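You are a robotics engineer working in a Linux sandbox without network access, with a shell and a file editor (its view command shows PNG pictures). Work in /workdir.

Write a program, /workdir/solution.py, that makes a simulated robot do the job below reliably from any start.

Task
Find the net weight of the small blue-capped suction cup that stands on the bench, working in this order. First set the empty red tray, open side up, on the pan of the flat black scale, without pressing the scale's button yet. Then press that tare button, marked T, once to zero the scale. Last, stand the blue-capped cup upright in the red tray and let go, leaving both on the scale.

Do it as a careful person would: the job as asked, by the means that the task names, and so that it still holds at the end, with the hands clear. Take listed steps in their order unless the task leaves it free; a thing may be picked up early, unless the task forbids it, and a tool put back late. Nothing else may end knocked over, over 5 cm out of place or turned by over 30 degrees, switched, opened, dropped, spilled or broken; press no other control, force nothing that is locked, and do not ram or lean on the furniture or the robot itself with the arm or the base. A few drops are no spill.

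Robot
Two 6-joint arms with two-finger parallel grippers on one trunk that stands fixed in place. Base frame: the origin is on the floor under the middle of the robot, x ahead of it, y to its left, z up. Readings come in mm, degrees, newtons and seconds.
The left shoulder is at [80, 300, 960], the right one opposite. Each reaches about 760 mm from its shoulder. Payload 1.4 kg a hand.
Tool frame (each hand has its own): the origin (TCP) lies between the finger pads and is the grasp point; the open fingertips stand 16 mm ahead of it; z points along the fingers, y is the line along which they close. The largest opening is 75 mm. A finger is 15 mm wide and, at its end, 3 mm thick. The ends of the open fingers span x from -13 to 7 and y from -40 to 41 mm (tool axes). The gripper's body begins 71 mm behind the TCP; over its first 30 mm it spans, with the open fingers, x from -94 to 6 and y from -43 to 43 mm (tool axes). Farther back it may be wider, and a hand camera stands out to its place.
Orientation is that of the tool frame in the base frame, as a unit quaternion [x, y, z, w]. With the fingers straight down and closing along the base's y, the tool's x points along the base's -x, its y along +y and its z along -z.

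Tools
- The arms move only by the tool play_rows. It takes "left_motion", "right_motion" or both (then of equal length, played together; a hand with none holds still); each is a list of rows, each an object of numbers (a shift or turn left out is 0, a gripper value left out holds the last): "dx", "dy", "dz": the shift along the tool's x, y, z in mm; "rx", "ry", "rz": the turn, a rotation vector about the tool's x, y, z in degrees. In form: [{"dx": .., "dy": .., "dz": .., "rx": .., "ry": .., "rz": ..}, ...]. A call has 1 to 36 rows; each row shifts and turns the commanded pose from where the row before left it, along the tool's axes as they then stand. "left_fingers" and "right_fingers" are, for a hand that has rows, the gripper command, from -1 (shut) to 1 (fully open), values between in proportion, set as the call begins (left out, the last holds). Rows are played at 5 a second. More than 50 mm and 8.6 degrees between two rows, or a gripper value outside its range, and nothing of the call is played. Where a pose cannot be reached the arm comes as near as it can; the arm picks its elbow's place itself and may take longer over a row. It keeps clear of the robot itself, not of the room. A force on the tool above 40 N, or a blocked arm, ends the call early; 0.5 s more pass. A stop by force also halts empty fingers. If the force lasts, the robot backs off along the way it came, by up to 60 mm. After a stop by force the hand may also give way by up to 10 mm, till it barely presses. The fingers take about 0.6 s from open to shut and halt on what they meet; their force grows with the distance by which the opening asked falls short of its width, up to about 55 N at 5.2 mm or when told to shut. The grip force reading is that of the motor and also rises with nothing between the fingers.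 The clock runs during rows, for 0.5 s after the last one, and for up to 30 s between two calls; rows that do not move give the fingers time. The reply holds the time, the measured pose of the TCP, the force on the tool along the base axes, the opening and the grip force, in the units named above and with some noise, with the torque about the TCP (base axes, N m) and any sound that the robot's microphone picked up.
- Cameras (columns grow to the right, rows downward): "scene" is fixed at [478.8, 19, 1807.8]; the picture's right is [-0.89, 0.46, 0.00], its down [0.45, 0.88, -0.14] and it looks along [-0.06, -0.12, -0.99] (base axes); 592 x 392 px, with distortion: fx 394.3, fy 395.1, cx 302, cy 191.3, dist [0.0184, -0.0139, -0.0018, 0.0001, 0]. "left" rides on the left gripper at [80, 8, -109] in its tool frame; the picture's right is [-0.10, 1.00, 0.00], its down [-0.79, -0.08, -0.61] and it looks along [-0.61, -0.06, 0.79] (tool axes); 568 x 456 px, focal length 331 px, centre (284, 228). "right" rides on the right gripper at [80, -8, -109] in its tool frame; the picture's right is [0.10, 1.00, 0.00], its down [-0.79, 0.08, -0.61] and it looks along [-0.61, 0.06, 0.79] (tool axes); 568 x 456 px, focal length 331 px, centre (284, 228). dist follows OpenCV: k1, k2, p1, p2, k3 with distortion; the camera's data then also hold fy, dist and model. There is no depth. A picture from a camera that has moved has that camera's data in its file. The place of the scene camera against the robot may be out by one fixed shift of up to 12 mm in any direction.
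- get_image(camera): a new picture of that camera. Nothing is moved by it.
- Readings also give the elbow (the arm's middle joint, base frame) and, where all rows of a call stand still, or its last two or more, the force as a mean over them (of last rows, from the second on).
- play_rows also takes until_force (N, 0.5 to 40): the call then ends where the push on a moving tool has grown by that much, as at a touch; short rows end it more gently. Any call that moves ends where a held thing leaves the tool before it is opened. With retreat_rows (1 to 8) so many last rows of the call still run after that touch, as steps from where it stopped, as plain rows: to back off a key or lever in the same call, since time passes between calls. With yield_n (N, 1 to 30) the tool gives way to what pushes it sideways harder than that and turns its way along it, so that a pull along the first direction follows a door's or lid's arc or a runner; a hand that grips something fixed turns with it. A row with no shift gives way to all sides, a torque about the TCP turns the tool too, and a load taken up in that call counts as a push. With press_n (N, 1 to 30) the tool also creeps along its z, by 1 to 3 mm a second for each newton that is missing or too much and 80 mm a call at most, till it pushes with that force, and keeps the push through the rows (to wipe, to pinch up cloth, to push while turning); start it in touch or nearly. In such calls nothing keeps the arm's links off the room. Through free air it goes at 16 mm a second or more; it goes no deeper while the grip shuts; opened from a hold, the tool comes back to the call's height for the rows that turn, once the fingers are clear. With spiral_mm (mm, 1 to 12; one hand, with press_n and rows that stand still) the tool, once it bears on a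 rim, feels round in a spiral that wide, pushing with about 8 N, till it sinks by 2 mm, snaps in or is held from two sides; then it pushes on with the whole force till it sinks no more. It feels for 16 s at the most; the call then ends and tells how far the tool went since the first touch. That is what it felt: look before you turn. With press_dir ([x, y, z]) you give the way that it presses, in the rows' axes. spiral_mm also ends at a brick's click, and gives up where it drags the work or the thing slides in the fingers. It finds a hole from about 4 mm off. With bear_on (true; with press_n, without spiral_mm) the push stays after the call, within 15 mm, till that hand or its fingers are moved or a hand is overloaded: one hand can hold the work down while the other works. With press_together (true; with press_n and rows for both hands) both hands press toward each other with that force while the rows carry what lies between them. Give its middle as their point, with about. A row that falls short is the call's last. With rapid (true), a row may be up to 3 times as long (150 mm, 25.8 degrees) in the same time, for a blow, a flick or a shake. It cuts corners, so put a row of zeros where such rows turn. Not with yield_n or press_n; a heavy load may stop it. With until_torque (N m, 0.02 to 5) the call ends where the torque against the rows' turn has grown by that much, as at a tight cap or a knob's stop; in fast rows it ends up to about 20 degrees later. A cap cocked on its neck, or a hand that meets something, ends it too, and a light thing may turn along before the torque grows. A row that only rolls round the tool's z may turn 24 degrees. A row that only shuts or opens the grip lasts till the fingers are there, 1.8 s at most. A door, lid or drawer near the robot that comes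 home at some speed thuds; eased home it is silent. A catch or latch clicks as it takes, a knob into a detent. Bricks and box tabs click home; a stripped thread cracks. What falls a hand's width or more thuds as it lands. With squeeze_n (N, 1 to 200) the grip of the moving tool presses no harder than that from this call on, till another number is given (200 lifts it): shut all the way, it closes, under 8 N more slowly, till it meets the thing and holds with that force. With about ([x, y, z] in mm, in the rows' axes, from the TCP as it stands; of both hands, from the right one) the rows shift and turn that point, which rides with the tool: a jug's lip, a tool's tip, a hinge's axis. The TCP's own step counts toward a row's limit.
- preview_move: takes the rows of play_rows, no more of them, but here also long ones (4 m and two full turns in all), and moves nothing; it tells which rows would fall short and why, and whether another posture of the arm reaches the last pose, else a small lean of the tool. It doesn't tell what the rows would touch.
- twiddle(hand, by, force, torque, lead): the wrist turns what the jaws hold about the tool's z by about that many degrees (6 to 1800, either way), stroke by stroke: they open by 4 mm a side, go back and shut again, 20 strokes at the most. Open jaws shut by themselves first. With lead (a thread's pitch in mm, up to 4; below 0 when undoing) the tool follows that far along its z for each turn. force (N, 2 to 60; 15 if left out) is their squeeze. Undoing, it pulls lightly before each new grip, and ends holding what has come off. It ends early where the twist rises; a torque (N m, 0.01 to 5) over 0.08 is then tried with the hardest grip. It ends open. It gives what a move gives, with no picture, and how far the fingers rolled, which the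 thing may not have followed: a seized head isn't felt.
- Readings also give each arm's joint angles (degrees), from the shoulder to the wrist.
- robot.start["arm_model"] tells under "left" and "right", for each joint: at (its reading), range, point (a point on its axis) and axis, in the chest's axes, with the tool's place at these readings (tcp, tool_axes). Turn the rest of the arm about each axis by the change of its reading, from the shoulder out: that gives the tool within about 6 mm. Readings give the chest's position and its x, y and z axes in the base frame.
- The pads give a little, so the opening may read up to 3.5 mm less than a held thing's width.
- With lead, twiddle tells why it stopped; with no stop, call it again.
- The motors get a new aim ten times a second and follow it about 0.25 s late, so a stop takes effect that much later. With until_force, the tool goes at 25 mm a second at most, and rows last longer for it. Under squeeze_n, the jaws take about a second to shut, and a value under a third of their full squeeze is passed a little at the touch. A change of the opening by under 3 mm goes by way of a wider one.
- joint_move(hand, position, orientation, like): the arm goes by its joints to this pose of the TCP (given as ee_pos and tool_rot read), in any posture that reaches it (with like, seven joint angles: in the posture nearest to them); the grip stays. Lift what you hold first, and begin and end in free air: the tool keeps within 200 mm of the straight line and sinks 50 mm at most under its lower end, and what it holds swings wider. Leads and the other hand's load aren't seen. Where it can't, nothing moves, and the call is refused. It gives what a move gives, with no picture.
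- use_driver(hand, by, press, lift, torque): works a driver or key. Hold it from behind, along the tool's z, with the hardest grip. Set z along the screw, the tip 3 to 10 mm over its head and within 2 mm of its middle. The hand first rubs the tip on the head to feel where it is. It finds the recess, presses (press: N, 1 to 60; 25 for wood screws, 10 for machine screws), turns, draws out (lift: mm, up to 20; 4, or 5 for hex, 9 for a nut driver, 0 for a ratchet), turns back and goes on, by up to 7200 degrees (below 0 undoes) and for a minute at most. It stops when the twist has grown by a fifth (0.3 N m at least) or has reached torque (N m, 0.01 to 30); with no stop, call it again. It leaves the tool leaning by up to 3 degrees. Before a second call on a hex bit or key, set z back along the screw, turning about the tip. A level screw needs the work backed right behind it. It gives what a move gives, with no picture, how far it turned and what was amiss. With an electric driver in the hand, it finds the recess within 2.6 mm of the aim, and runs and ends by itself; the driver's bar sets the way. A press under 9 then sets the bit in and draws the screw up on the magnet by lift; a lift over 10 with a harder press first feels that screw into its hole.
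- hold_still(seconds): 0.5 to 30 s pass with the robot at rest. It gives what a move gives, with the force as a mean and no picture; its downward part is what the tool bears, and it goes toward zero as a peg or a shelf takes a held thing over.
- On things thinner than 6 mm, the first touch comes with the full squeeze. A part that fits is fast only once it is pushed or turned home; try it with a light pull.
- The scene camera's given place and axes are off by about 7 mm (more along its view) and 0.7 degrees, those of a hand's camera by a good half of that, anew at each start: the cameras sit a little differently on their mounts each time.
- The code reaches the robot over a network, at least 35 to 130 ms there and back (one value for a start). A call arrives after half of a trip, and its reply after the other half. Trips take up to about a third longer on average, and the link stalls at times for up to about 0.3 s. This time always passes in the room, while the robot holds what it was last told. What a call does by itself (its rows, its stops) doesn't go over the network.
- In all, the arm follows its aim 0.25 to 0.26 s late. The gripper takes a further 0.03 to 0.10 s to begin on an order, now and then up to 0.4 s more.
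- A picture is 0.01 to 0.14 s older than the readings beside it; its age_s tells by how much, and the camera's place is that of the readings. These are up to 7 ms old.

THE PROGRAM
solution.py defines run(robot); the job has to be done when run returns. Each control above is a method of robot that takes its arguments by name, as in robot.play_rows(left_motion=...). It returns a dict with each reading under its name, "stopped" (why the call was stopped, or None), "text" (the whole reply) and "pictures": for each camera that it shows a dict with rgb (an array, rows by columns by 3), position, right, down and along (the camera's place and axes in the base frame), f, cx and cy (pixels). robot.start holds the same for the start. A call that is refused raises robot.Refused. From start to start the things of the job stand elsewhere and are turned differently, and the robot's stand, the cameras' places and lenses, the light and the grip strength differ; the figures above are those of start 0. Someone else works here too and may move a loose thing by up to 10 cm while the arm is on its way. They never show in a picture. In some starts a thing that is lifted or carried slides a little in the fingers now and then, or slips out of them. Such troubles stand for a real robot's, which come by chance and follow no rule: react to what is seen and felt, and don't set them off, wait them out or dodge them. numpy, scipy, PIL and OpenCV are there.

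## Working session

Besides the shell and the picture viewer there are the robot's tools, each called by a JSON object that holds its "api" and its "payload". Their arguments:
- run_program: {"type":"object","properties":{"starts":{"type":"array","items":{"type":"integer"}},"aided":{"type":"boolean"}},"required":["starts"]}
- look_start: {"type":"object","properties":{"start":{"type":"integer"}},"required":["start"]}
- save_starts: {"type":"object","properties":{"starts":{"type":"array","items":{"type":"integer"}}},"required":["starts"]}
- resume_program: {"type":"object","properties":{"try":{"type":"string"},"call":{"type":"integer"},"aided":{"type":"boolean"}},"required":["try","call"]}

Start 0 reads:
time: 0.0
left_ee_pos: [302.5, 300.0, 1018.1]
left_tool_rot: [-0.001, 1.0, -0.004, -0.007]
left_force: [-0.1, 0.3, -0.8]
left_moment: [0.0, 0.0, -0.02]
left_gripper_width: 75.0
left_grasp_force: 0.0
left_joint angles: [-0.3, 4.4, 0.0, 91.5, 85.0, 89.6, -0.2]
left_elbow: [99.6, 298.7, 1222.8]
right_ee_pos: [277.5, -279.8, 1018.8]
right_tool_rot: [0.0, 1.0, 0.003, 0.0]
right_force: [0.1, 0.0, -0.6]
right_moment: [0.04, 0.0, -0.01]
right_gripper_width: 75.0
right_grasp_force: 0.1
right_joint angles: [4.2, -1.6, 0.0, 97.4, 84.3, 89.7, 4.2]
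right_elbow: [72.8, -298.6, 1224.5]
chest position: [0.0, 0.2, 960.0]
chest axes: [[1.0, 0.0, 0.0], [0.0, 1.0, 0.0], [0.0, 0.0, 1.0]]
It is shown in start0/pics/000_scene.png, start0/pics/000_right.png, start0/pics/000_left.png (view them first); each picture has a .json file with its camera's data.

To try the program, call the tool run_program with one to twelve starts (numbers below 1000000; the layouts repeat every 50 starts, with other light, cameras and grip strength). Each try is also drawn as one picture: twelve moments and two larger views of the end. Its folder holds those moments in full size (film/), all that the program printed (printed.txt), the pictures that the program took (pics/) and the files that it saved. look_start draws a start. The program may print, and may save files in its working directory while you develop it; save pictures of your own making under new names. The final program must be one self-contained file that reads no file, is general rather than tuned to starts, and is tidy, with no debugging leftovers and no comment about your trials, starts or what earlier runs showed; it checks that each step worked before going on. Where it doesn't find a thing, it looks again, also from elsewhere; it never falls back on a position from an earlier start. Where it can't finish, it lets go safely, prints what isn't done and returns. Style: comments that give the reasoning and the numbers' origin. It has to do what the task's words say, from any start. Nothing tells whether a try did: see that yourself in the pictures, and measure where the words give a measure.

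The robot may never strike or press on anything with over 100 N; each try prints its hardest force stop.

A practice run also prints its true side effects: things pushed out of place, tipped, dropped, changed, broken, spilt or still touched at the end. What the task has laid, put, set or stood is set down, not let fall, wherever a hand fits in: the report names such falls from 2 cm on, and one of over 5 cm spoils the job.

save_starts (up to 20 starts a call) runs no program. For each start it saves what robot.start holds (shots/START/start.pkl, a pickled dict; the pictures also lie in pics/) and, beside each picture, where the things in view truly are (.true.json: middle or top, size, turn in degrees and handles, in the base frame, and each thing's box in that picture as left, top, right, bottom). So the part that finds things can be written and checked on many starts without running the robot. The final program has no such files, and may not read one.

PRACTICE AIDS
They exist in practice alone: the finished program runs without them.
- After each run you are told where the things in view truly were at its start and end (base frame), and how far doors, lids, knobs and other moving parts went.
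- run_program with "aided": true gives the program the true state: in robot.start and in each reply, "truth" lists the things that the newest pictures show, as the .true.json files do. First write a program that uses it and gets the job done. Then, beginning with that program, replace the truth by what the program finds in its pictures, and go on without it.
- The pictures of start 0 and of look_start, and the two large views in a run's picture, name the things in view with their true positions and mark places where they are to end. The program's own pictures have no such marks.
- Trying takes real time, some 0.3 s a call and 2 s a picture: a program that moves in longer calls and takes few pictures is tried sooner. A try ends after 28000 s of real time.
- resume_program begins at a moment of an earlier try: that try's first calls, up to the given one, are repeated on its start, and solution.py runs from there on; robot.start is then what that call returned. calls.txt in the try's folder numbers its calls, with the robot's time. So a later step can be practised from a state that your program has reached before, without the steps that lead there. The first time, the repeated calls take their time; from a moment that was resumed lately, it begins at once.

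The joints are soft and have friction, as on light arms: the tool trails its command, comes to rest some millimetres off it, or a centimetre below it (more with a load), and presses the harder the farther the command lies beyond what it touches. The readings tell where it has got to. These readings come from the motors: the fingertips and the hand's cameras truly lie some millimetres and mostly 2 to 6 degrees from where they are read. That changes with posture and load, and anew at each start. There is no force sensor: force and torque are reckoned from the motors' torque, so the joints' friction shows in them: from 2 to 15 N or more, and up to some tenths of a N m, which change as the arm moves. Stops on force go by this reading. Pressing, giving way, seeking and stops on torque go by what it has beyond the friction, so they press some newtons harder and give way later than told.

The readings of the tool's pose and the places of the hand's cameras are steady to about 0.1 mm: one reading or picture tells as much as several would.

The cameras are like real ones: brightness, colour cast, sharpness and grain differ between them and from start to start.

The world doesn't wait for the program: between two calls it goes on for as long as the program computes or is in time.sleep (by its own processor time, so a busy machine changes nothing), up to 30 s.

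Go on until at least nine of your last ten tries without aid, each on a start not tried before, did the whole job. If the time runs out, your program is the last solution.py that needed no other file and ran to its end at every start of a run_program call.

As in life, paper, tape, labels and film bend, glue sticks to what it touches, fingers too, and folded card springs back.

```bash
cd /workdir; ls -laR . | head -50; cat start0/pics/*.json; nproc; free -g; python3 -c "import cv2, numpy, scipy; print(cv2.__version__, numpy.__version__, scipy.__version__)"
```

```text
.:
total 16
drwxr-xr-x  4 agent agent 4096 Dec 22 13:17 .
drwxr-xr-x 22 root  root  4096 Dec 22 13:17 ..
drwxr-xr-x  2 agent agent 4096 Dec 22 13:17 pics
drwxr-xr-x  3 agent agent 4096 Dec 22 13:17 start0

./pics:
total 8
drwxr-xr-x 2 agent agent 4096 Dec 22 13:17 .
drwxr-xr-x 4 agent agent 4096 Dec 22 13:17 ..

./start0:
total 12
drwxr-xr-x 3 agent agent 4096 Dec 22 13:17 .
drwxr-xr-x 4 agent agent 4096 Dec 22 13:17 ..
drwxr-xr-x 2 agent agent 4096 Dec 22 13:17 pics

./start0/pics:
total 932
drwxr-xr-x 2 agent agent   4096 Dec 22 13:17 .
drwxr-xr-x 3 agent agent   4096 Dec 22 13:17 ..
-rw-r--r-- 1 agent agent    198 Jan  1  1970 000_left.json
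-rw-r--r-- 1 agent agent 292646 Jan  1  1970 000_left.png
-rw-r--r-- 1 agent agent    196 Jan  1  1970 000_right.json
-rw-r--r-- 1 agent agent 306285 Jan  1  1970 000_right.png
-rw-r--r-- 1 agent agent    274 Jan  1  1970 000_scene.json
-rw-r--r-- 1 agent agent 329814 Jan  1  1970 000_scene.png
{"position": [224.2, 308.4, 1128.1], "right": [0.0952, 0.9954, -0.0096], "down": [0.7966, -0.0704, 0.6004], "along": [0.5969, -0.0647, -0.7997], "f": 331.2, "cx": 284.0, "cy": 228.0, "age_s": 0.033}{"position": [197.5, -288.3, 1127.5], "right": [-0.0985, 0.9951, 0.0053], "down": [0.7881, 0.0747, 0.611], "along": [0.6076, 0.0643, -0.7916], "f": 331.2, "cx": 284.0, "cy": 228.0, "age_s": 0.028}{"position": [478.8, 19.0, 1807.8], "right": [-0.8885, 0.4588, 0.0], "down": [0.4545, 0.8802, -0.1363], "along": [-0.0625, -0.1211, -0.9907], "f": 394.3, "cx": 302.0, "cy": 191.3, "fy": 395.1, "dist": [0.0184, -0.0139, -0.0018, 0.0001, 0], "model": "radial", "age_s": 0.028}2
               total        used        free      shared  buff/cache   available
Mem:               3           0           3           0           0           3
Swap:              0           0           0
4.12.0 2.3.5 1.16.1
```

View /workdir/start0/pics/000_scene.png

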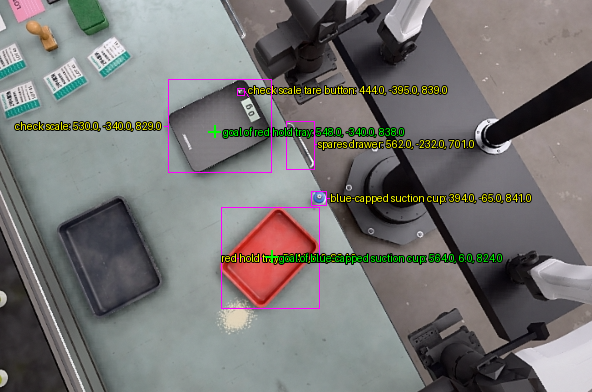

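View /workdir/start0/pics/000_right.png

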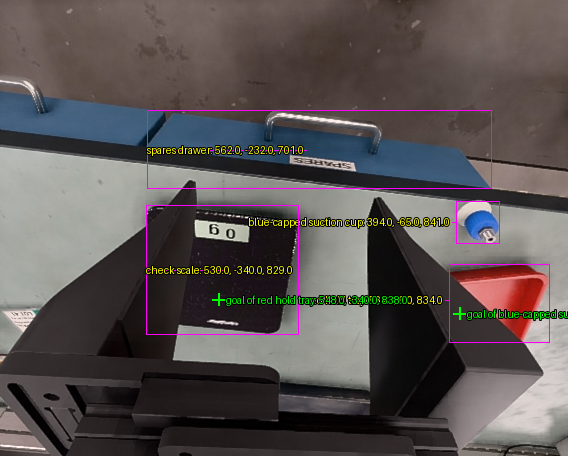

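View /workdir/start0/pics/000_left.png

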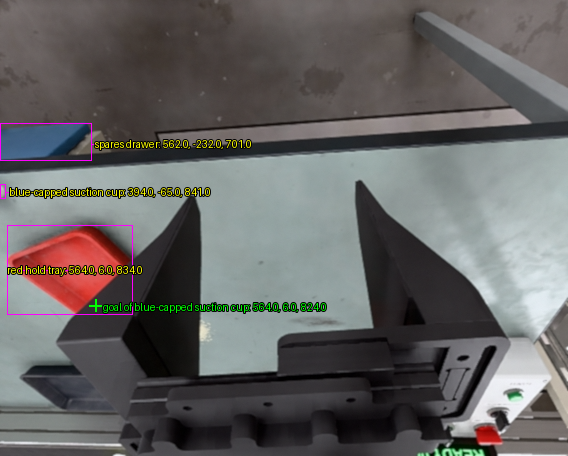

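{"api": "save_starts", "payload": {"starts": [0,1,2,3,4,5,6,7,8,9,10,11,12,13,14,15,16,17,18,19]}}

```text
shots/0: start.pkl, pics/000_scene.true.json, pics/000_right.true.json, pics/000_left.true.json
shots/1: start.pkl, pics/000_scene.true.json, pics/000_right.true.json, pics/000_left.true.json
shots/2: start.pkl, pics/000_scene.true.json, pics/000_right.true.json, pics/000_left.true.json
shots/3: start.pkl, pics/000_scene.true.json, pics/000_right.true.json, pics/000_left.true.json
shots/4: start.pkl, pics/000_scene.true.json, pics/000_right.true.json, pics/000_left.true.json
shots/5: start.pkl, pics/000_scene.true.json, pics/000_right.true.json, pics/000_left.true.json
shots/6: start.pkl, pics/000_scene.true.json, pics/000_right.true.json, pics/000_left.true.json
shots/7: start.pkl, pics/000_scene.true.json, pics/000_right.true.json, pics/000_left.true.json
shots/8: start.pkl, pics/000_scene.true.json, pics/000_right.true.json, pics/000_left.true.json
shots/9: start.pkl, pics/000_scene.true.json, pics/000_right.true.json, pics/000_left.true.json
shots/10: start.pkl, pics/000_scene.true.json, pics/000_right.true.json, pics/000_left.true.json
shots/11: start.pkl, pics/000_scene.true.json, pics/000_right.true.json, pics/000_left.true.json
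shots/12: start.pkl, pics/000_scene.true.json, pics/000_right.true.json, pics/000_left.true.json
shots/13: start.pkl, pics/000_scene.true.json, pics/000_right.true.json, pics/000_left.true.json
shots/14: start.pkl, pics/000_scene.true.json, pics/000_right.true.json, pics/000_left.true.json
shots/15: start.pkl, pics/000_scene.true.json, pics/000_right.true.json, pics/000_left.true.json
shots/16: start.pkl, pics/000_scene.true.json, pics/000_right.true.json, pics/000_left.true.json
shots/17: start.pkl, pics/000_scene.true.json, pics/000_right.true.json, pics/000_left.true.json
shots/18: start.pkl, pics/000_scene.true.json, pics/000_right.true.json, pics/000_left.true.json
shots/19: start.pkl, pics/000_scene.true.json, pics/000_right.true.json, pics/000_left.true.json
```

```bash
cd /workdir; ls -R shots/0; cat shots/0/pics/000_scene.true.json; echo; python3 -c "
import pickle
d=pickle.load(open('shots/0/start.pkl','rb'))
for k,v in d.items():
    if k=='pictures':
        for c,p in v.items():
            print(c,{a:(b.shape if a=='rgb' else b) for a,b in p.items()})
    else: print(k,repr(v))
"
```

```text
shots/0:
pics
start.pkl

shots/0/pics:
000_left.json
000_left.png
000_left.true.json
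000_right.json
000_right.png
000_right.true.json
000_scene.json
000_scene.png
000_scene.true.json
{"time_s": 0.0, "things": [{"name": "red hold tray", "centre": [564.0, 6.0, 834.0], "size": [140.0, 200.0, 28.0], "yaw": -71.0, "tilt": 0, "foot_top_z": [820.0, 848.0], "box": [221, 207, 319, 308]}, {"name": "check scale pan", "top": [548.0, -340.0, 838.0], "size": [146.0, 140.0], "yaw": -90.0}, {"name": "check scale tare button", "centre": [444.0, -395.0, 839.0], "handles": [[444.0, -395.0, 841.0]], "moves": "slides", "axis": [0.0, 0.0, -1.0], "now": -0.0, "shut_open": [0.0, 2.0], "box": [237, 88, 244, 95]}, {"name": "blue-capped suction cup", "centre": [394.0, -65.0, 841.0], "size": [36.0, 36.0, 43.0], "yaw": 71.0, "tilt": 0, "foot_top_z": [820.0, 863.0], "box": [311, 191, 326, 205]}, {"name": "red hold tray", "top": [564.0, 6.0, 824.0], "size": [124.0, 184.0], "yaw": -71.0}, {"name": "check scale", "centre": [530.0, -340.0, 829.0], "size": [170.0, 220.0, 18.0], "yaw": -90.0, "tilt": 0, "foot_top_z": [820.0, 838.0], "box": [168, 79, 271, 172]}, {"name": "spares drawer", "centre": [562.0, -232.0, 701.0], "handles": [[353.0, -232.0, 710.0]], "moves": "slides", "axis": [-1.0, 0.0, 0.0], "now": 0.0, "shut_open": [0.0, 340.0], "box": [286, 121, 314, 169]}]}
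stopped None
text 'time: 0.0\nleft_ee_pos: [302.5, 300.0, 1018.1]\nleft_tool_rot: [-0.001, 1.0, -0.004, -0.007]\nleft_force: [-0.1, 0.3, -0.8]\nleft_moment: [0.0, 0.0, -0.02]\nleft_gripper_width: 75.0\nleft_grasp_force: 0.0\nleft_joint angles: [-0.3, 4.4, 0.0, 91.5, 85.0, 89.6, -0.2]\nleft_elbow: [99.6, 298.7, 1222.8]\nright_ee_pos: [277.5, -279.8, 1018.8]\nright_tool_rot: [0.0, 1.0, 0.003, 0.0]\nright_force: [0.1, 0.0, -0.6]\nright_moment: [0.04, 0.0, -0.01]\nright_gripper_width: 75.0\nright_grasp_force: 0.1\nright_joint angles: [4.2, -1.6, 0.0, 97.4, 84.3, 89.7, 4.2]\nright_elbow: [72.8, -298.6, 1224.5]\nchest position: [0.0, 0.2, 960.0]\nchest axes: [[1.0, 0.0, 0.0], [0.0, 1.0, 0.0], [0.0, 0.0, 1.0]]'
time 0.0
left_ee_pos [302.5, 300.0, 1018.1]
left_tool_rot [-0.001, 1.0, -0.004, -0.007]
left_force [-0.1, 0.3, -0.8]
left_moment [0.0, 0.0, -0.02]
left_gripper_width 75.0
left_grasp_force 0.0
left_joint angles [-0.3, 4.4, 0.0, 91.5, 85.0, 89.6, -0.2]
left_elbow [99.6, 298.7, 1222.8]
right_ee_pos [277.5, -279.8, 1018.8]
right_tool_rot [0.0, 1.0, 0.003, 0.0]
right_force [0.1, 0.0, -0.6]
right_moment [0.04, 0.0, -0.01]
right_gripper_width 75.0
right_grasp_force 0.1
right_joint angles [4.2, -1.6, 0.0, 97.4, 84.3, 89.7, 4.2]
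right_elbow [72.8, -298.6, 1224.5]
chest position [0.0, 0.2, 960.0]
chest axes [[1.0, 0.0, 0.0], [0.0, 1.0, 0.0], [0.0, 0.0, 1.0]]
scene {'position': array([ 478.8,   19. , 1807.8]), 'right': array([-0.8885,  0.4588,  0.    ]), 'down': array([ 0.4545,  0.8802, -0.1363]), 'along': array([-0.0625, -0.1211, -0.9907]), 'f': 394.3, 'cx': 302.0, 'cy': 191.3, 'fy': 395.1, 'dist': array([ 0.0184, -0.0139, -0.0018,  0.0001,  0.    ]), 'model': 'radial', 'age_s': 0.028, 'rgb': (392, 592, 3)}
right {'position': array([ 197.5, -288.3, 1127.5]), 'right': array([-0.0985,  0.9951,  0.0053]), 'down': array([0.7881, 0.0747, 0.611 ]), 'along': array([ 0.6076,  0.0643, -0.7916]), 'f': 331.2, 'cx': 284.0, 'cy': 228.0, 'age_s': 0.028, 'rgb': (456, 568, 3)}
left {'position': array([ 224.2,  308.4, 1128.1]), 'right': array([ 0.0952,  0.9954, -0.0096]), 'down': array([ 0.7966, -0.0704,  0.6004]), 'along': array([ 0.5969, -0.0647, -0.7997]), 'f': 331.2, 'cx': 284.0, 'cy': 228.0, 'age_s': 0.033, 'rgb': (456, 568, 3)}
arm_model {'left': {'at': [-0.27, 4.4, 0.0, 91.47, 84.96, 89.58, -0.21], 'range': [[-148.0, 173.0], [-88.0, 118.0], [0.0, 0.0], [2.0, 175.0], [-88.0, 88.0], [2.0, 178.0], [-118.0, 118.0]], 'point': [[60.0, 300.0, -40.9], [80.0, 300.1, 0.0], [80.0, 300.1, 0.0], [100.3, 300.2, 263.2], [350.1, 301.3, 297.8], [388.5, 301.5, 223.3], [348.5, 301.1, 188.5]], 'axis': [[0.0, 0.0, -1.0], [-0.0047, 1.0, 0.0], [0.0, 0.0, 0.0], [-0.0047, 1.0, 0.0], [-0.0047, 1.0, 0.0], [0.9999, 0.0047, -0.0146], [0.0145, 0.0074, 0.9999]], 'slides': [False, False, False, False, False, False, False], 'tcp': [302.6, 300.1, 58.2], 'tool_axes': [[-0.9999, -0.001, 0.0145], [-0.0011, 1.0, -0.0074], [-0.0145, -0.0074, -0.9999]]}, 'right': {'at': [4.2, -1.64, 0.0, 97.39, 84.27, 89.66, 4.21], 'range': [[-148.0, 173.0], [-88.0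, 118.0], [0.0, 0.0], [2.0, 175.0], [-88.0, 88.0], [2.0, 178.0], [-118.0, 118.0]], 'point': [[60.0, -300.0, -40.9], [79.9, -298.5, 0.0], [79.9, -298.5, 0.0], [72.4, -299.1, 263.9], [321.5, -280.8, 299.0], [360.9, -277.9, 225.0], [321.5, -280.6, 189.7]], 'axis': [[0.0, 0.0, 1.0], [-0.0733, 0.9973, 0.0], [0.0, 0.0, 0.0], [-0.0733, 0.9973, 0.0], [-0.0733, 0.9973, 0.0], [-0.9973, -0.0733, 0.0004], [-0.0008, 0.0058, -1.0]], 'slides': [False, False, False, False, False, False, False], 'tcp': [277.4, -279.8, 58.8], 'tool_axes': [[-1.0, 0.0001, 0.0008], [0.0001, 1.0, 0.0058], [-0.0008, 0.0058, -1.0]]}}
```

{"api": "save_starts", "payload": {"starts": [20,21,22,23,24,25,26,27,28,29,30,31,32,33,34,35,36,37,38,39]}}

```text
shots/20: start.pkl, pics/000_scene.true.json, pics/000_right.true.json, pics/000_left.true.json
shots/21: start.pkl, pics/000_scene.true.json, pics/000_right.true.json, pics/000_left.true.json
shots/22: start.pkl, pics/000_scene.true.json, pics/000_right.true.json, pics/000_left.true.json
shots/23: start.pkl, pics/000_scene.true.json, pics/000_right.true.json, pics/000_left.true.json
shots/24: start.pkl, pics/000_scene.true.json, pics/000_right.true.json, pics/000_left.true.json
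shots/25: start.pkl, pics/000_scene.true.json, pics/000_right.true.json, pics/000_left.true.json
shots/26: start.pkl, pics/000_scene.true.json, pics/000_right.true.json, pics/000_left.true.json
shots/27: start.pkl, pics/000_scene.true.json, pics/000_right.true.json, pics/000_left.true.json
shots/28: start.pkl, pics/000_scene.true.json, pics/000_right.true.json, pics/000_left.true.json
shots/29: start.pkl, pics/000_scene.true.json, pics/000_right.true.json, pics/000_left.true.json
shots/30: start.pkl, pics/000_scene.true.json, pics/000_right.true.json, pics/000_left.true.json
shots/31: start.pkl, pics/000_scene.true.json, pics/000_right.true.json, pics/000_left.true.json
shots/32: start.pkl, pics/000_scene.true.json, pics/000_right.true.json, pics/000_left.true.json
shots/33: start.pkl, pics/000_scene.true.json, pics/000_right.true.json, pics/000_left.true.json
shots/34: start.pkl, pics/000_scene.true.json, pics/000_right.true.json, pics/000_left.true.json
shots/35: start.pkl, pics/000_scene.true.json, pics/000_right.true.json, pics/000_left.true.json
shots/36: start.pkl, pics/000_scene.true.json, pics/000_right.true.json, pics/000_left.true.json
shots/37: start.pkl, pics/000_scene.true.json, pics/000_right.true.json, pics/000_left.true.json
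shots/38: start.pkl, pics/000_scene.true.json, pics/000_right.true.json, pics/000_left.true.json
shots/39: start.pkl, pics/000_scene.true.json, pics/000_right.true.json, pics/000_left.true.json
```

```bash
cd /workdir; cat > summ.py <<'E'
import json,pickle,glob,os,numpy as np
for s in sorted(int(x) for x in os.listdir('shots')):
    th={}
    for c in ['scene','left','right']:
        for t in json.load(open(f'shots/{s}/pics/000_{c}.true.json'))['things']:
            th[t['name']+('_top' if 'top' in t else '')]=t
    d=pickle.load(open(f'shots/{s}/start.pkl','rb'))
    g=lambda n:(th[n].get('centre',th[n].get('top')),th[n].get('yaw'),th[n].get('size')) if n in th else None
    print(s,'tray',g('red hold tray'),'cup',g('blue-capped suction cup'),'scale',g('check scale'),'btn',g('check scale tare button')[0],'pan',g('check scale pan_top'))
    print('     cam',d['pictures']['scene']['position'],d['pictures']['scene']['along'],d['pictures']['scene']['f'],d['pictures']['scene']['rgb'].shape,d['pictures']['left']['f'],'L',d['left_ee_pos'],'R',d['right_ee_pos'],d['chest position'], [n for n in th if not any(k in n for k in ['red hold','check scale','blue-capped'])])
E
python3 summ.py
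```

```text
0 tray ([564.0, 6.0, 834.0], -71.0, [140.0, 200.0, 28.0]) cup ([394.0, -65.0, 841.0], 71.0, [36.0, 36.0, 43.0]) scale ([530.0, -340.0, 829.0], -90.0, [170.0, 220.0, 18.0]) btn [444.0, -395.0, 839.0] pan ([548.0, -340.0, 838.0], -90.0, [146.0, 140.0])
     cam [ 478.8   19.  1807.8] [-0.0625 -0.1211 -0.9907] 394.3 (392, 592, 3) 331.2 L [302.5, 300.0, 1018.1] R [277.5, -279.8, 1018.8] [0.0, 0.2, 960.0] ['spares drawer']
1 tray ([577.0, 143.0, 834.0], -80.0, [140.0, 200.0, 28.0]) cup ([514.0, 309.0, 841.0], -149.0, [36.0, 36.0, 43.0]) scale ([530.0, -75.0, 829.0], -90.0, [170.0, 220.0, 18.0]) btn [444.0, -130.0, 839.0] pan ([548.0, -75.0, 838.0], -90.0, [146.0, 140.0])
     cam [ 504.2  -56.8 1770.7] [-0.0856  0.1864 -0.9787] 535.0 (392, 592, 3) 331.2 L [277.1, 185.5, 1019.0] R [264.7, -62.8, 1019.9] [0.0, 0.1, 959.9] ['spares drawer']
2 tray ([518.0, -106.0, 834.0], 86.0, [140.0, 200.0, 28.0]) cup ([469.0, 19.0, 841.0], -94.0, [36.0, 36.0, 43.0]) scale ([530.0, -410.0, 829.0], -90.0, [170.0, 220.0, 18.0]) btn [444.0, -465.0, 839.0] pan ([548.0, -410.0, 838.0], -90.0, [146.0, 140.0])
     cam [ 506.3 -231.6 2185.2] [-0.1067  0.0296 -0.9939] 535.0 (392, 592, 3) 331.2 L [303.5, 301.1, 1018.5] R [327.3, -286.2, 1019.3] [0.0, -0.1, 960.1] ['spares drawer']
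3 tray ([649.0, 59.0, 834.0], 118.0, [140.0, 200.0, 28.0]) cup ([515.0, 215.0, 841.0], 31.0, [36.0, 36.0, 43.0]) scale ([530.0, -173.0, 829.0], -90.0, [170.0, 220.0, 18.0]) btn [444.0, -228.0, 839.0] pan ([548.0, -173.0, 838.0], -90.0, [146.0, 140.0])
     cam [ 430.8 -153.6 1793.2] [-0.0053  0.2083 -0.9781] 476.4 (392, 592, 3) 331.2 L [306.2, 299.9, 1017.7] R [257.9, -91.2, 1019.5] [0.1, -0.1, 960.1] ['spares drawer']
4 tray ([627.0, -85.0, 834.0], 148.0, [140.0, 200.0, 28.0]) cup ([474.0, 29.0, 841.0], 91.0, [36.0, 36.0, 43.0]) scale ([530.0, -410.0, 829.0], -90.0, [170.0, 220.0, 18.0]) btn [444.0, -465.0, 839.0] pan ([548.0, -410.0, 838.0], -90.0, [146.0, 140.0])
     cam [ 441.  -157.8 1845. ] [-0.069   0.0052 -0.9976] 441.4 (392, 592, 3) 331.2 L [306.3, 297.7, 1019.2] R [291.8, -265.4, 1019.3] [-0.1, -0.0, 960.0] ['spares drawer']
5 tray ([617.0, -139.0, 834.0], -146.0, [140.0, 200.0, 28.0]) cup ([487.0, 86.0, 841.0], 44.0, [36.0, 36.0, 43.0]) scale ([530.0, -376.0, 829.0], -90.0, [170.0, 220.0, 18.0]) btn [444.0, -431.0, 839.0] pan ([548.0, -376.0, 838.0], -90.0, [146.0, 140.0])
     cam [ 672.6 -168.  1799.5] [-0.2871  0.052  -0.9565] 468.1 (392, 592, 3) 331.2 L [305.0, 297.9, 1018.9] R [312.4, -346.4, 1019.2] [0.3, 0.1, 960.1] ['spares drawer']
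6 tray ([432.0, 270.0, 834.0], 13.0, [140.0, 200.0, 28.0]) cup ([507.0, 516.0, 841.0], -36.0, [36.0, 36.0, 43.0]) scale ([480.0, 36.0, 829.0], -90.0, [170.0, 220.0, 18.0]) btn [394.0, -19.0, 839.0] pan ([498.0, 36.0, 838.0], -90.0, [146.0, 140.0])
     cam [ 439.7  221.7 1883.3] [-0.1178 -0.0059 -0.993 ] 535.0 (392, 592, 3) 331.2 L [285.3, 323.2, 1018.9] R [398.0, -302.4, 884.2] [-0.2, 0.0, 959.8] ['spares drawer']
7 tray ([643.0, 35.0, 834.0], 112.0, [140.0, 200.0, 28.0]) cup ([461.0, 46.0, 841.0], 91.0, [36.0, 36.0, 43.0]) scale ([530.0, -198.0, 829.0], -90.0, [170.0, 220.0, 18.0]) btn [444.0, -253.0, 839.0] pan ([548.0, -198.0, 838.0], -90.0, [146.0, 140.0])
     cam [ 454.7  -57.2 1837.6] [-0.0089  0.1313 -0.9913] 357.6 (392, 592, 3) 331.2 L [281.6, 436.1, 1017.5] R [281.4, -176.6, 1018.5] [0.1, 0.1, 959.8] ['spares drawer']
8 tray ([556.0, -102.0, 834.0], -72.0, [140.0, 200.0, 28.0]) cup ([455.0, 139.0, 841.0], -81.0, [36.0, 36.0, 43.0]) scale ([530.0, -355.0, 829.0], -90.0, [170.0, 220.0, 18.0]) btn [444.0, -410.0, 839.0] pan ([548.0, -355.0, 838.0], -90.0, [146.0, 140.0])
     cam [ 568.4 -238.6 1789.1] [-0.2398  0.1766 -0.9546] 400.1 (392, 592, 3) 331.2 L [306.1, 299.6, 1019.3] R [335.8, -260.7, 1019.2] [0.1, -0.0, 960.0] ['spares drawer']
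9 tray ([650.0, -20.0, 834.0], 46.0, [140.0, 200.0, 28.0]) cup ([413.0, 83.0, 841.0], -67.0, [36.0, 36.0, 43.0]) scale ([530.0, -246.0, 829.0], -90.0, [170.0, 220.0, 18.0]) btn [444.0, -301.0, 839.0] pan ([548.0, -246.0, 838.0], -90.0, [146.0, 140.0])
     cam [ 665.1  130.5 1764.2] [-0.2717 -0.1741 -0.9465] 370.0 (392, 592, 3) 331.2 L [306.6, 302.3, 1020.3] R [306.4, -248.1, 1019.3] [-0.0, -0.0, 960.0] ['spares drawer']
10 tray ([580.0, -87.0, 834.0], -87.0, [140.0, 200.0, 28.0]) cup ([491.0, 47.0, 841.0], 74.0, [36.0, 36.0, 43.0]) scale ([530.0, -337.0, 829.0], -90.0, [170.0, 220.0, 18.0]) btn [444.0, -392.0, 839.0] pan ([548.0, -337.0, 838.0], -90.0, [146.0, 140.0])
     cam [ 627.2 -135.8 1783.9] [-0.2596  0.0459 -0.9646] 508.8 (392, 592, 3) 331.2 L [306.1, 297.9, 1018.9] R [296.4, -260.0, 1019.0] [0.0, 0.0, 960.0] ['spares drawer']
11 tray ([561.0, 92.0, 834.0], 73.0, [140.0, 200.0, 28.0]) cup ([547.0, 235.0, 841.0], -75.0, [36.0, 36.0, 43.0]) scale ([530.0, -132.0, 829.0], -90.0, [170.0, 220.0, 18.0]) btn [444.0, -187.0, 839.0] pan ([548.0, -132.0, 838.0], -90.0, [146.0, 140.0])
     cam [ 473.4  -34.2 1762. ] [ 0.0241  0.0829 -0.9963] 445.0 (392, 592, 3) 331.2 L [303.9, 139.6, 1019.5] R [259.3, -82.9, 1019.4] [0.2, -0.1, 960.1] ['spares drawer']
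12 tray ([639.0, -141.0, 834.0], -66.0, [140.0, 200.0, 28.0]) cup ([556.0, 13.0, 841.0], 13.0, [36.0, 36.0, 43.0]) scale ([530.0, -361.0, 829.0], -90.0, [170.0, 220.0, 18.0]) btn [444.0, -416.0, 839.0] pan ([548.0, -361.0, 838.0], -90.0, [146.0, 140.0])
     cam [ 620.2 -199.3 1808. ] [-0.135   0.0321 -0.9903] 458.2 (392, 592, 3) 331.2 L [305.7, 297.6, 1019.0] R [302.9, -251.7, 1019.2] [0.0, 0.1, 960.1] ['spares drawer']
13 tray ([623.0, 89.0, 834.0], -94.0, [140.0, 200.0, 28.0]) cup ([419.0, 277.0, 841.0], -5.0, [36.0, 36.0, 43.0]) scale ([530.0, -116.0, 829.0], -90.0, [170.0, 220.0, 18.0]) btn [444.0, -171.0, 839.0] pan ([548.0, -116.0, 838.0], -90.0, [146.0, 140.0])
     cam [ 426.8  -30.4 1783.2] [-0.0183  0.1207 -0.9925] 454.8 (392, 592, 3) 331.2 L [301.7, 142.4, 1019.7] R [303.5, -140.7, 1019.5] [-0.0, 0.1, 959.8] ['spares drawer']
14 tray ([494.0, 56.0, 834.0], -102.0, [140.0, 200.0, 28.0]) cup ([549.0, 314.0, 841.0], 102.0, [36.0, 36.0, 43.0]) scale ([530.0, -138.0, 829.0], -90.0, [170.0, 220.0, 18.0]) btn [444.0, -193.0, 839.0] pan ([548.0, -138.0, 838.0], -90.0, [146.0, 140.0])
     cam [ 468.9 -205.6 1725.4] [-0.126   0.3032 -0.9446] 444.9 (392, 592, 3) 331.2 L [298.5, 148.5, 1019.7] R [254.8, -100.9, 1019.3] [0.1, -0.0, 960.1] ['spares drawer']
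15 tray ([483.0, -76.0, 834.0], 87.0, [140.0, 200.0, 28.0]) cup ([482.0, 62.0, 841.0], -167.0, [36.0, 36.0, 43.0]) scale ([480.0, -388.0, 829.0], -90.0, [170.0, 220.0, 18.0]) btn [394.0, -443.0, 839.0] pan ([498.0, -388.0, 838.0], -90.0, [146.0, 140.0])
     cam [ 501.7  185.2 1782.8] [-0.1854 -0.3722 -0.9094] 463.1 (392, 592, 3) 331.2 L [306.3, 300.2, 1018.7] R [276.7, -282.2, 1018.7] [-0.0, 0.1, 959.9] ['spares drawer']
16 tray ([581.0, -15.0, 834.0], 87.0, [140.0, 200.0, 28.0]) cup ([608.0, 178.0, 841.0], -21.0, [36.0, 36.0, 43.0]) scale ([530.0, -208.0, 829.0], -90.0, [170.0, 220.0, 18.0]) btn [444.0, -263.0, 839.0] pan ([548.0, -208.0, 838.0], -90.0, [146.0, 140.0])
     cam [ 432.2 -203.5 1734.2] [ 0.0532  0.2502 -0.9667] 426.5 (392, 592, 3) 331.2 L [263.8, 66.8, 1019.8] R [294.9, -154.5, 1019.6] [0.1, 0.1, 960.0] ['spares drawer']
17 tray ([618.0, 4.0, 834.0], -162.0, [140.0, 200.0, 28.0]) cup ([420.0, 63.0, 841.0], -169.0, [36.0, 36.0, 43.0]) scale ([530.0, -314.0, 829.0], -90.0, [170.0, 220.0, 18.0]) btn [444.0, -369.0, 839.0] pan ([548.0, -314.0, 838.0], -90.0, [146.0, 140.0])
     cam [ 497.6 -119.8 1796. ] [-0.1568  0.0625 -0.9856] 444.4 (392, 592, 3) 331.2 L [306.1, 301.8, 1019.4] R [282.9, -178.1, 1019.1] [0.1, -0.0, 959.9] ['spares drawer']
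18 tray ([585.0, 95.0, 834.0], 160.0, [140.0, 200.0, 28.0]) cup ([408.0, 226.0, 841.0], 105.0, [36.0, 36.0, 43.0]) scale ([491.0, -200.0, 829.0], -90.0, [170.0, 220.0, 18.0]) btn [405.0, -255.0, 839.0] pan ([509.0, -200.0, 838.0], -90.0, [146.0, 140.0])
     cam [ 449.9 -236.9 1765.4] [-0.1303  0.2961 -0.9462] 422.5 (392, 592, 3) 331.2 L [295.8, 155.5, 1019.3] R [250.5, -110.0, 1018.9] [0.1, 0.1, 959.9] ['spares drawer']
19 tray ([654.0, 8.0, 834.0], -54.0, [140.0, 200.0, 28.0]) cup ([410.0, 220.0, 841.0], -114.0, [36.0, 36.0, 43.0]) scale ([530.0, -245.0, 829.0], -90.0, [170.0, 220.0, 18.0]) btn [444.0, -300.0, 839.0] pan ([548.0, -245.0, 838.0], -90.0, [146.0, 140.0])
     cam [ 341.4  -50.9 1844.5] [ 0.0461  0.0962 -0.9943] 428.5 (392, 592, 3) 331.2 L [280.1, 437.2, 1017.3] R [294.0, -155.4, 1019.0] [0.0, 0.1, 960.0] ['spares drawer']
20 tray ([504.0, -70.0, 834.0], -27.0, [140.0, 200.0, 28.0]) cup ([487.0, 227.0, 841.0], -74.0, [36.0, 36.0, 43.0]) scale ([530.0, -289.0, 829.0], -90.0, [170.0, 220.0, 18.0]) btn [444.0, -344.0, 839.0] pan ([548.0, -289.0, 838.0], -90.0, [146.0, 140.0])
     cam [ 447.6  196.7 1764. ] [-0.0998 -0.2822 -0.9541] 396.5 (392, 592, 3) 331.2 L [269.3, 50.6, 1019.3] R [307.8, -246.4, 1019.3] [0.1, -0.2, 960.0] ['spares drawer']
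21 tray ([442.0, 18.0, 834.0], 0.0, [140.0, 200.0, 28.0]) cup ([501.0, 171.0, 841.0], -170.0, [36.0, 36.0, 43.0]) scale ([530.0, -212.0, 829.0], -90.0, [170.0, 220.0, 18.0]) btn [444.0, -267.0, 839.0] pan ([548.0, -212.0, 838.0], -90.0, [146.0, 140.0])
     cam [ 673.1  278.8 1753.3] [-0.3347 -0.3463 -0.8764] 487.4 (392, 592, 3) 331.2 L [276.7, 441.6, 1016.9] R [284.7, -173.4, 1019.3] [-0.0, 0.2, 960.0] ['spares drawer']
22 tray ([476.0, 259.0, 834.0], 91.0, [140.0, 200.0, 28.0]) cup ([449.0, 468.0, 841.0], -11.0, [36.0, 36.0, 43.0]) scale ([530.0, 9.0, 829.0], -90.0, [170.0, 220.0, 18.0]) btn [444.0, -46.0, 839.0] pan ([548.0, 9.0, 838.0], -90.0, [146.0, 140.0])
     cam [ 520.5 -132.9 1801. ] [-0.2153  0.312  -0.9254] 505.4 (392, 592, 3) 331.2 L [285.0, 271.8, 1018.5] R [398.9, -297.7, 884.9] [-0.1, 0.0, 960.1] ['spares drawer', 'tool drawer', 'weed killer sachet']
23 tray ([666.0, 30.0, 834.0], 30.0, [140.0, 200.0, 28.0]) cup ([533.0, 221.0, 841.0], 101.0, [36.0, 36.0, 43.0]) scale ([530.0, -194.0, 829.0], -90.0, [170.0, 220.0, 18.0]) btn [444.0, -249.0, 839.0] pan ([548.0, -194.0, 838.0], -90.0, [146.0, 140.0])
     cam [ 618.2  337.6 1828.9] [-0.2238 -0.3404 -0.9133] 436.8 (392, 592, 3) 331.2 L [269.2, 452.2, 1017.0] R [297.5, -149.1, 1019.8] [-0.1, -0.2, 959.9] ['spares drawer']
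24 tray ([513.0, -35.0, 834.0], -93.0, [140.0, 200.0, 28.0]) cup ([589.0, 195.0, 841.0], 132.0, [36.0, 36.0, 43.0]) scale ([567.0, -250.0, 829.0], -90.0, [170.0, 220.0, 18.0]) btn [481.0, -305.0, 839.0] pan ([585.0, -250.0, 838.0], -90.0, [146.0, 140.0])
     cam [ 496.1 -121.7 1755.5] [-0.0271  0.1568 -0.9873] 340.4 (392, 592, 3) 331.2 L [259.2, 76.3, 1019.2] R [283.9, -173.0, 1018.5] [0.1, -0.1, 960.0] ['spares drawer']
25 tray ([666.0, 128.0, 834.0], -46.0, [140.0, 200.0, 28.0]) cup ([401.0, 241.0, 841.0], -76.0, [36.0, 36.0, 43.0]) scale ([530.0, -113.0, 829.0], -90.0, [170.0, 220.0, 18.0]) btn [444.0, -168.0, 839.0] pan ([548.0, -113.0, 838.0], -90.0, [146.0, 140.0])
     cam [ 549.4 -285.7 1759.1] [-0.1578  0.3996 -0.903 ] 487.3 (392, 592, 3) 331.2 L [283.7, 177.1, 1018.7] R [262.7, -76.5, 1019.6] [0.0, -0.1, 960.0] ['spares drawer']
26 tray ([458.0, 83.0, 834.0], -92.0, [140.0, 200.0, 28.0]) cup ([463.0, 315.0, 841.0], 33.0, [36.0, 36.0, 43.0]) scale ([530.0, -91.0, 829.0], -90.0, [170.0, 220.0, 18.0]) btn [444.0, -146.0, 839.0] pan ([548.0, -91.0, 838.0], -90.0, [146.0, 140.0])
     cam [ 622.9  117.5 1736.5] [-0.2945 -0.0443 -0.9546] 535.0 (392, 592, 3) 331.2 L [299.4, 149.2, 1019.4] R [264.0, -62.8, 1019.4] [-0.0, 0.0, 960.0] []
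27 tray ([598.0, 92.0, 834.0], 70.0, [140.0, 200.0, 28.0]) cup ([545.0, 321.0, 841.0], 143.0, [36.0, 36.0, 43.0]) scale ([530.0, -108.0, 829.0], -90.0, [170.0, 220.0, 18.0]) btn [444.0, -163.0, 839.0] pan ([548.0, -108.0, 838.0], -90.0, [146.0, 140.0])
     cam [ 642.8  141.6 1782.6] [-0.1709 -0.034  -0.9847] 535.0 (392, 592, 3) 331.2 L [287.9, 166.7, 1019.3] R [256.6, -97.0, 1019.7] [-0.1, 0.0, 960.0] ['spares drawer']
28 tray ([635.0, 107.0, 834.0], 25.0, [140.0, 200.0, 28.0]) cup ([410.0, 240.0, 841.0], -38.0, [36.0, 36.0, 43.0]) scale ([530.0, -190.0, 829.0], -90.0, [170.0, 220.0, 18.0]) btn [444.0, -245.0, 839.0] pan ([548.0, -190.0, 838.0], -90.0, [146.0, 140.0])
     cam [ 475.4   35.6 1859.9] [-0.0521  0.0608 -0.9968] 359.6 (392, 592, 3) 331.2 L [258.1, 464.4, 1015.7] R [261.7, -82.0, 1019.5] [-0.0, -0.1, 960.0] []
29 tray ([623.0, 60.0, 834.0], -117.0, [140.0, 200.0, 28.0]) cup ([422.0, 329.0, 841.0], 77.0, [36.0, 36.0, 43.0]) scale ([530.0, -166.0, 829.0], -90.0, [170.0, 220.0, 18.0]) btn [444.0, -221.0, 839.0] pan ([548.0, -166.0, 838.0], -90.0, [146.0, 140.0])
     cam [ 338.9  317.6 1778.3] [ 0.0809 -0.2947 -0.9522] 378.6 (392, 592, 3) 331.2 L [298.6, 146.8, 1019.5] R [303.0, -139.2, 1019.4] [-0.0, 0.0, 960.0] ['spares drawer']
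30 tray ([617.0, 51.0, 834.0], -150.0, [140.0, 200.0, 28.0]) cup ([450.0, 104.0, 841.0], -91.0, [36.0, 36.0, 43.0]) scale ([530.0, -200.0, 829.0], -90.0, [170.0, 220.0, 18.0]) btn [444.0, -255.0, 839.0] pan ([548.0, -200.0, 838.0], -90.0, [146.0, 140.0])
     cam [ 208.1  254.1 1795.4] [ 0.242  -0.3358 -0.9103] 535.0 (392, 592, 3) 331.2 L [275.2, 445.1, 1017.5] R [288.3, -169.7, 1019.3] [0.0, -0.1, 960.0] ['spares drawer']Traceback (most recent call last):
  File "/workdir/summ.py", line 9, in <module>
    print(s,'tray',g('red hold tray'),'cup',g('blue-capped suction cup'),'scale',g('check scale'),'btn',g('check scale tare button')[0],'pan',g('check scale pan_top'))
                                                                                                        ~~~~~~~~~~~~~~~~~~~~~~~~~~~~^^^
TypeError: 'NoneType' object is not subscriptable
```

```bash
cd /workdir; sed -i "s/g('check scale tare button')\[0\]/g('check scale tare button')/" summ.py; python3 summ.py | tail -18; python3 -c "
from PIL import Image
import pickle
for k in range(4):
    W=Image.new('RGB',(592*3,392*3))
    for i in range(9):
        s=k*9+i
        d=pickle.load(open(f'shots/{s}/start.pkl','rb'))
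        W.paste(Image.fromarray(d['pictures']['scene']['rgb']),((i%3)*592,(i//3)*392))
    W.save(f'pics/sheet{k}.png')
"
```

```text
31 tray ([500.0, -148.0, 834.0], 78.0, [140.0, 200.0, 28.0]) cup ([543.0, -6.0, 841.0], -66.0, [36.0, 36.0, 43.0]) scale ([530.0, -398.0, 829.0], -90.0, [170.0, 220.0, 18.0]) btn None pan ([548.0, -398.0, 838.0], -90.0, [146.0, 140.0])
     cam [ 307.3  171.4 1792.5] [ 0.0691 -0.2987 -0.9519] 316.0 (392, 592, 3) 331.2 L [308.6, 299.5, 1019.1] R [274.7, -322.6, 1018.8] [-0.1, -0.1, 960.1] []
32 tray ([666.0, 9.0, 834.0], -111.0, [140.0, 200.0, 28.0]) cup ([500.0, 163.0, 841.0], 5.0, [36.0, 36.0, 43.0]) scale ([584.0, -200.0, 829.0], -90.0, [170.0, 220.0, 18.0]) btn ([498.0, -255.0, 839.0], None, None) pan ([602.0, -200.0, 838.0], -90.0, [146.0, 140.0])
     cam [ 703.7   66.5 1761.4] [-0.2143 -0.0131 -0.9767] 398.9 (392, 592, 3) 331.2 L [251.3, 110.1, 1019.1] R [282.6, -175.1, 1019.6] [-0.0, 0.0, 960.0] []
33 tray ([604.0, 16.0, 834.0], -93.0, [140.0, 200.0, 28.0]) cup ([433.0, 26.0, 841.0], -160.0, [36.0, 36.0, 43.0]) scale ([530.0, -247.0, 829.0], -90.0, [170.0, 220.0, 18.0]) btn ([444.0, -302.0, 839.0], None, None) pan ([548.0, -247.0, 838.0], -90.0, [146.0, 140.0])
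     cam [ 527.5 -134.  1771.3] [-0.1307  0.1562 -0.979 ] 426.9 (392, 592, 3) 331.2 L [305.3, 298.0, 1019.0] R [305.6, -249.0, 1019.3] [-0.1, -0.0, 960.0] ['spares drawer']
34 tray ([600.0, 50.0, 834.0], -167.0, [140.0, 200.0, 28.0]) cup ([489.0, 262.0, 841.0], 160.0, [36.0, 36.0, 43.0]) scale ([530.0, -173.0, 829.0], -90.0, [170.0, 220.0, 18.0]) btn ([444.0, -228.0, 839.0], None, None) pan ([548.0, -173.0, 838.0], -90.0, [146.0, 140.0])
     cam [ 402.5 -212.7 1748.8] [-0.0223  0.3079 -0.9512] 428.4 (392, 592, 3) 331.2 L [296.1, 152.2, 1019.8] R [253.3, -98.0, 1019.3] [-0.0, 0.0, 959.9] ['spares drawer']
35 tray ([566.0, -7.0, 834.0], -165.0, [140.0, 200.0, 28.0]) cup ([455.0, 175.0, 841.0], 4.0, [36.0, 36.0, 43.0]) scale ([480.0, -347.0, 829.0], -90.0, [170.0, 220.0, 18.0]) btn ([394.0, -402.0, 839.0], None, None) pan ([498.0, -347.0, 838.0], -90.0, [146.0, 140.0])
     cam [ 522.3 -159.1 1844. ] [-0.2057  0.0862 -0.9748] 495.0 (392, 592, 3) 331.2 L [293.4, 414.7, 1016.6] R [287.0, -168.4, 1019.4] [0.1, 0.0, 960.1] ['spares drawer']
36 tray ([645.0, 102.0, 834.0], 119.0, [140.0, 200.0, 28.0]) cup ([438.0, 95.0, 841.0], -82.0, [36.0, 36.0, 43.0]) scale ([530.0, -163.0, 829.0], -90.0, [170.0, 220.0, 18.0]) btn ([444.0, -218.0, 839.0], None, None) pan ([548.0, -163.0, 838.0], -90.0, [146.0, 140.0])
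     cam [ 290.9  200.9 1836.5] [ 0.1645 -0.2407 -0.9566] 535.0 (392, 592, 3) 331.2 L [268.0, 453.3, 1018.8] R [252.6, -101.2, 1019.3] [0.1, 0.1, 959.8] ['spares drawer']
37 tray ([651.0, 102.0, 834.0], -60.0, [140.0, 200.0, 28.0]) cup ([401.0, 201.0, 841.0], -143.0, [36.0, 36.0, 43.0]) scale ([530.0, -117.0, 829.0], -90.0, [170.0, 220.0, 18.0]) btn ([444.0, -172.0, 839.0], None, None) pan ([548.0, -117.0, 838.0], -90.0, [146.0, 140.0])
     cam [ 612.4  231.7 1831.9] [-0.2078 -0.1707 -0.9632] 379.9 (392, 592, 3) 331.2 L [254.7, 468.6, 1018.1] R [298.3, -144.2, 1018.9] [0.0, 0.2, 960.1] ['spares drawer']
38 tray ([542.0, 77.0, 834.0], 91.0, [140.0, 200.0, 28.0]) cup ([632.0, 242.0, 841.0], -53.0, [36.0, 36.0, 43.0]) scale ([567.0, -200.0, 829.0], -90.0, [170.0, 220.0, 18.0]) btn ([481.0, -255.0, 839.0], None, None) pan ([585.0, -200.0, 838.0], -90.0, [146.0, 140.0])
     cam [ 745.6 -197.2 2110.8] [-0.2854  0.1889 -0.9396] 535.0 (392, 592, 3) 331.2 L [264.0, 457.2, 1017.2] R [302.3, -139.3, 1019.5] [-0.1, 0.0, 960.2] ['spares drawer']
39 tray ([586.0, 299.0, 834.0], -53.0, [140.0, 200.0, 28.0]) cup ([393.0, 231.0, 841.0], 95.0, [36.0, 36.0, 43.0]) scale ([530.0, -55.0, 829.0], -90.0, [170.0, 220.0, 18.0]) btn ([444.0, -110.0, 839.0], None, None) pan ([548.0, -55.0, 838.0], -90.0, [146.0, 140.0])
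     cam [ 716.7  296.7 1810.4] [-0.2737 -0.2096 -0.9387] 357.5 (392, 592, 3) 331.2 L [215.6, 507.0, 1019.0] R [399.1, -299.3, 884.4] [-0.0, 0.0, 960.0] ['spares drawer', 'tool drawer', 'weed killer sachet']
```

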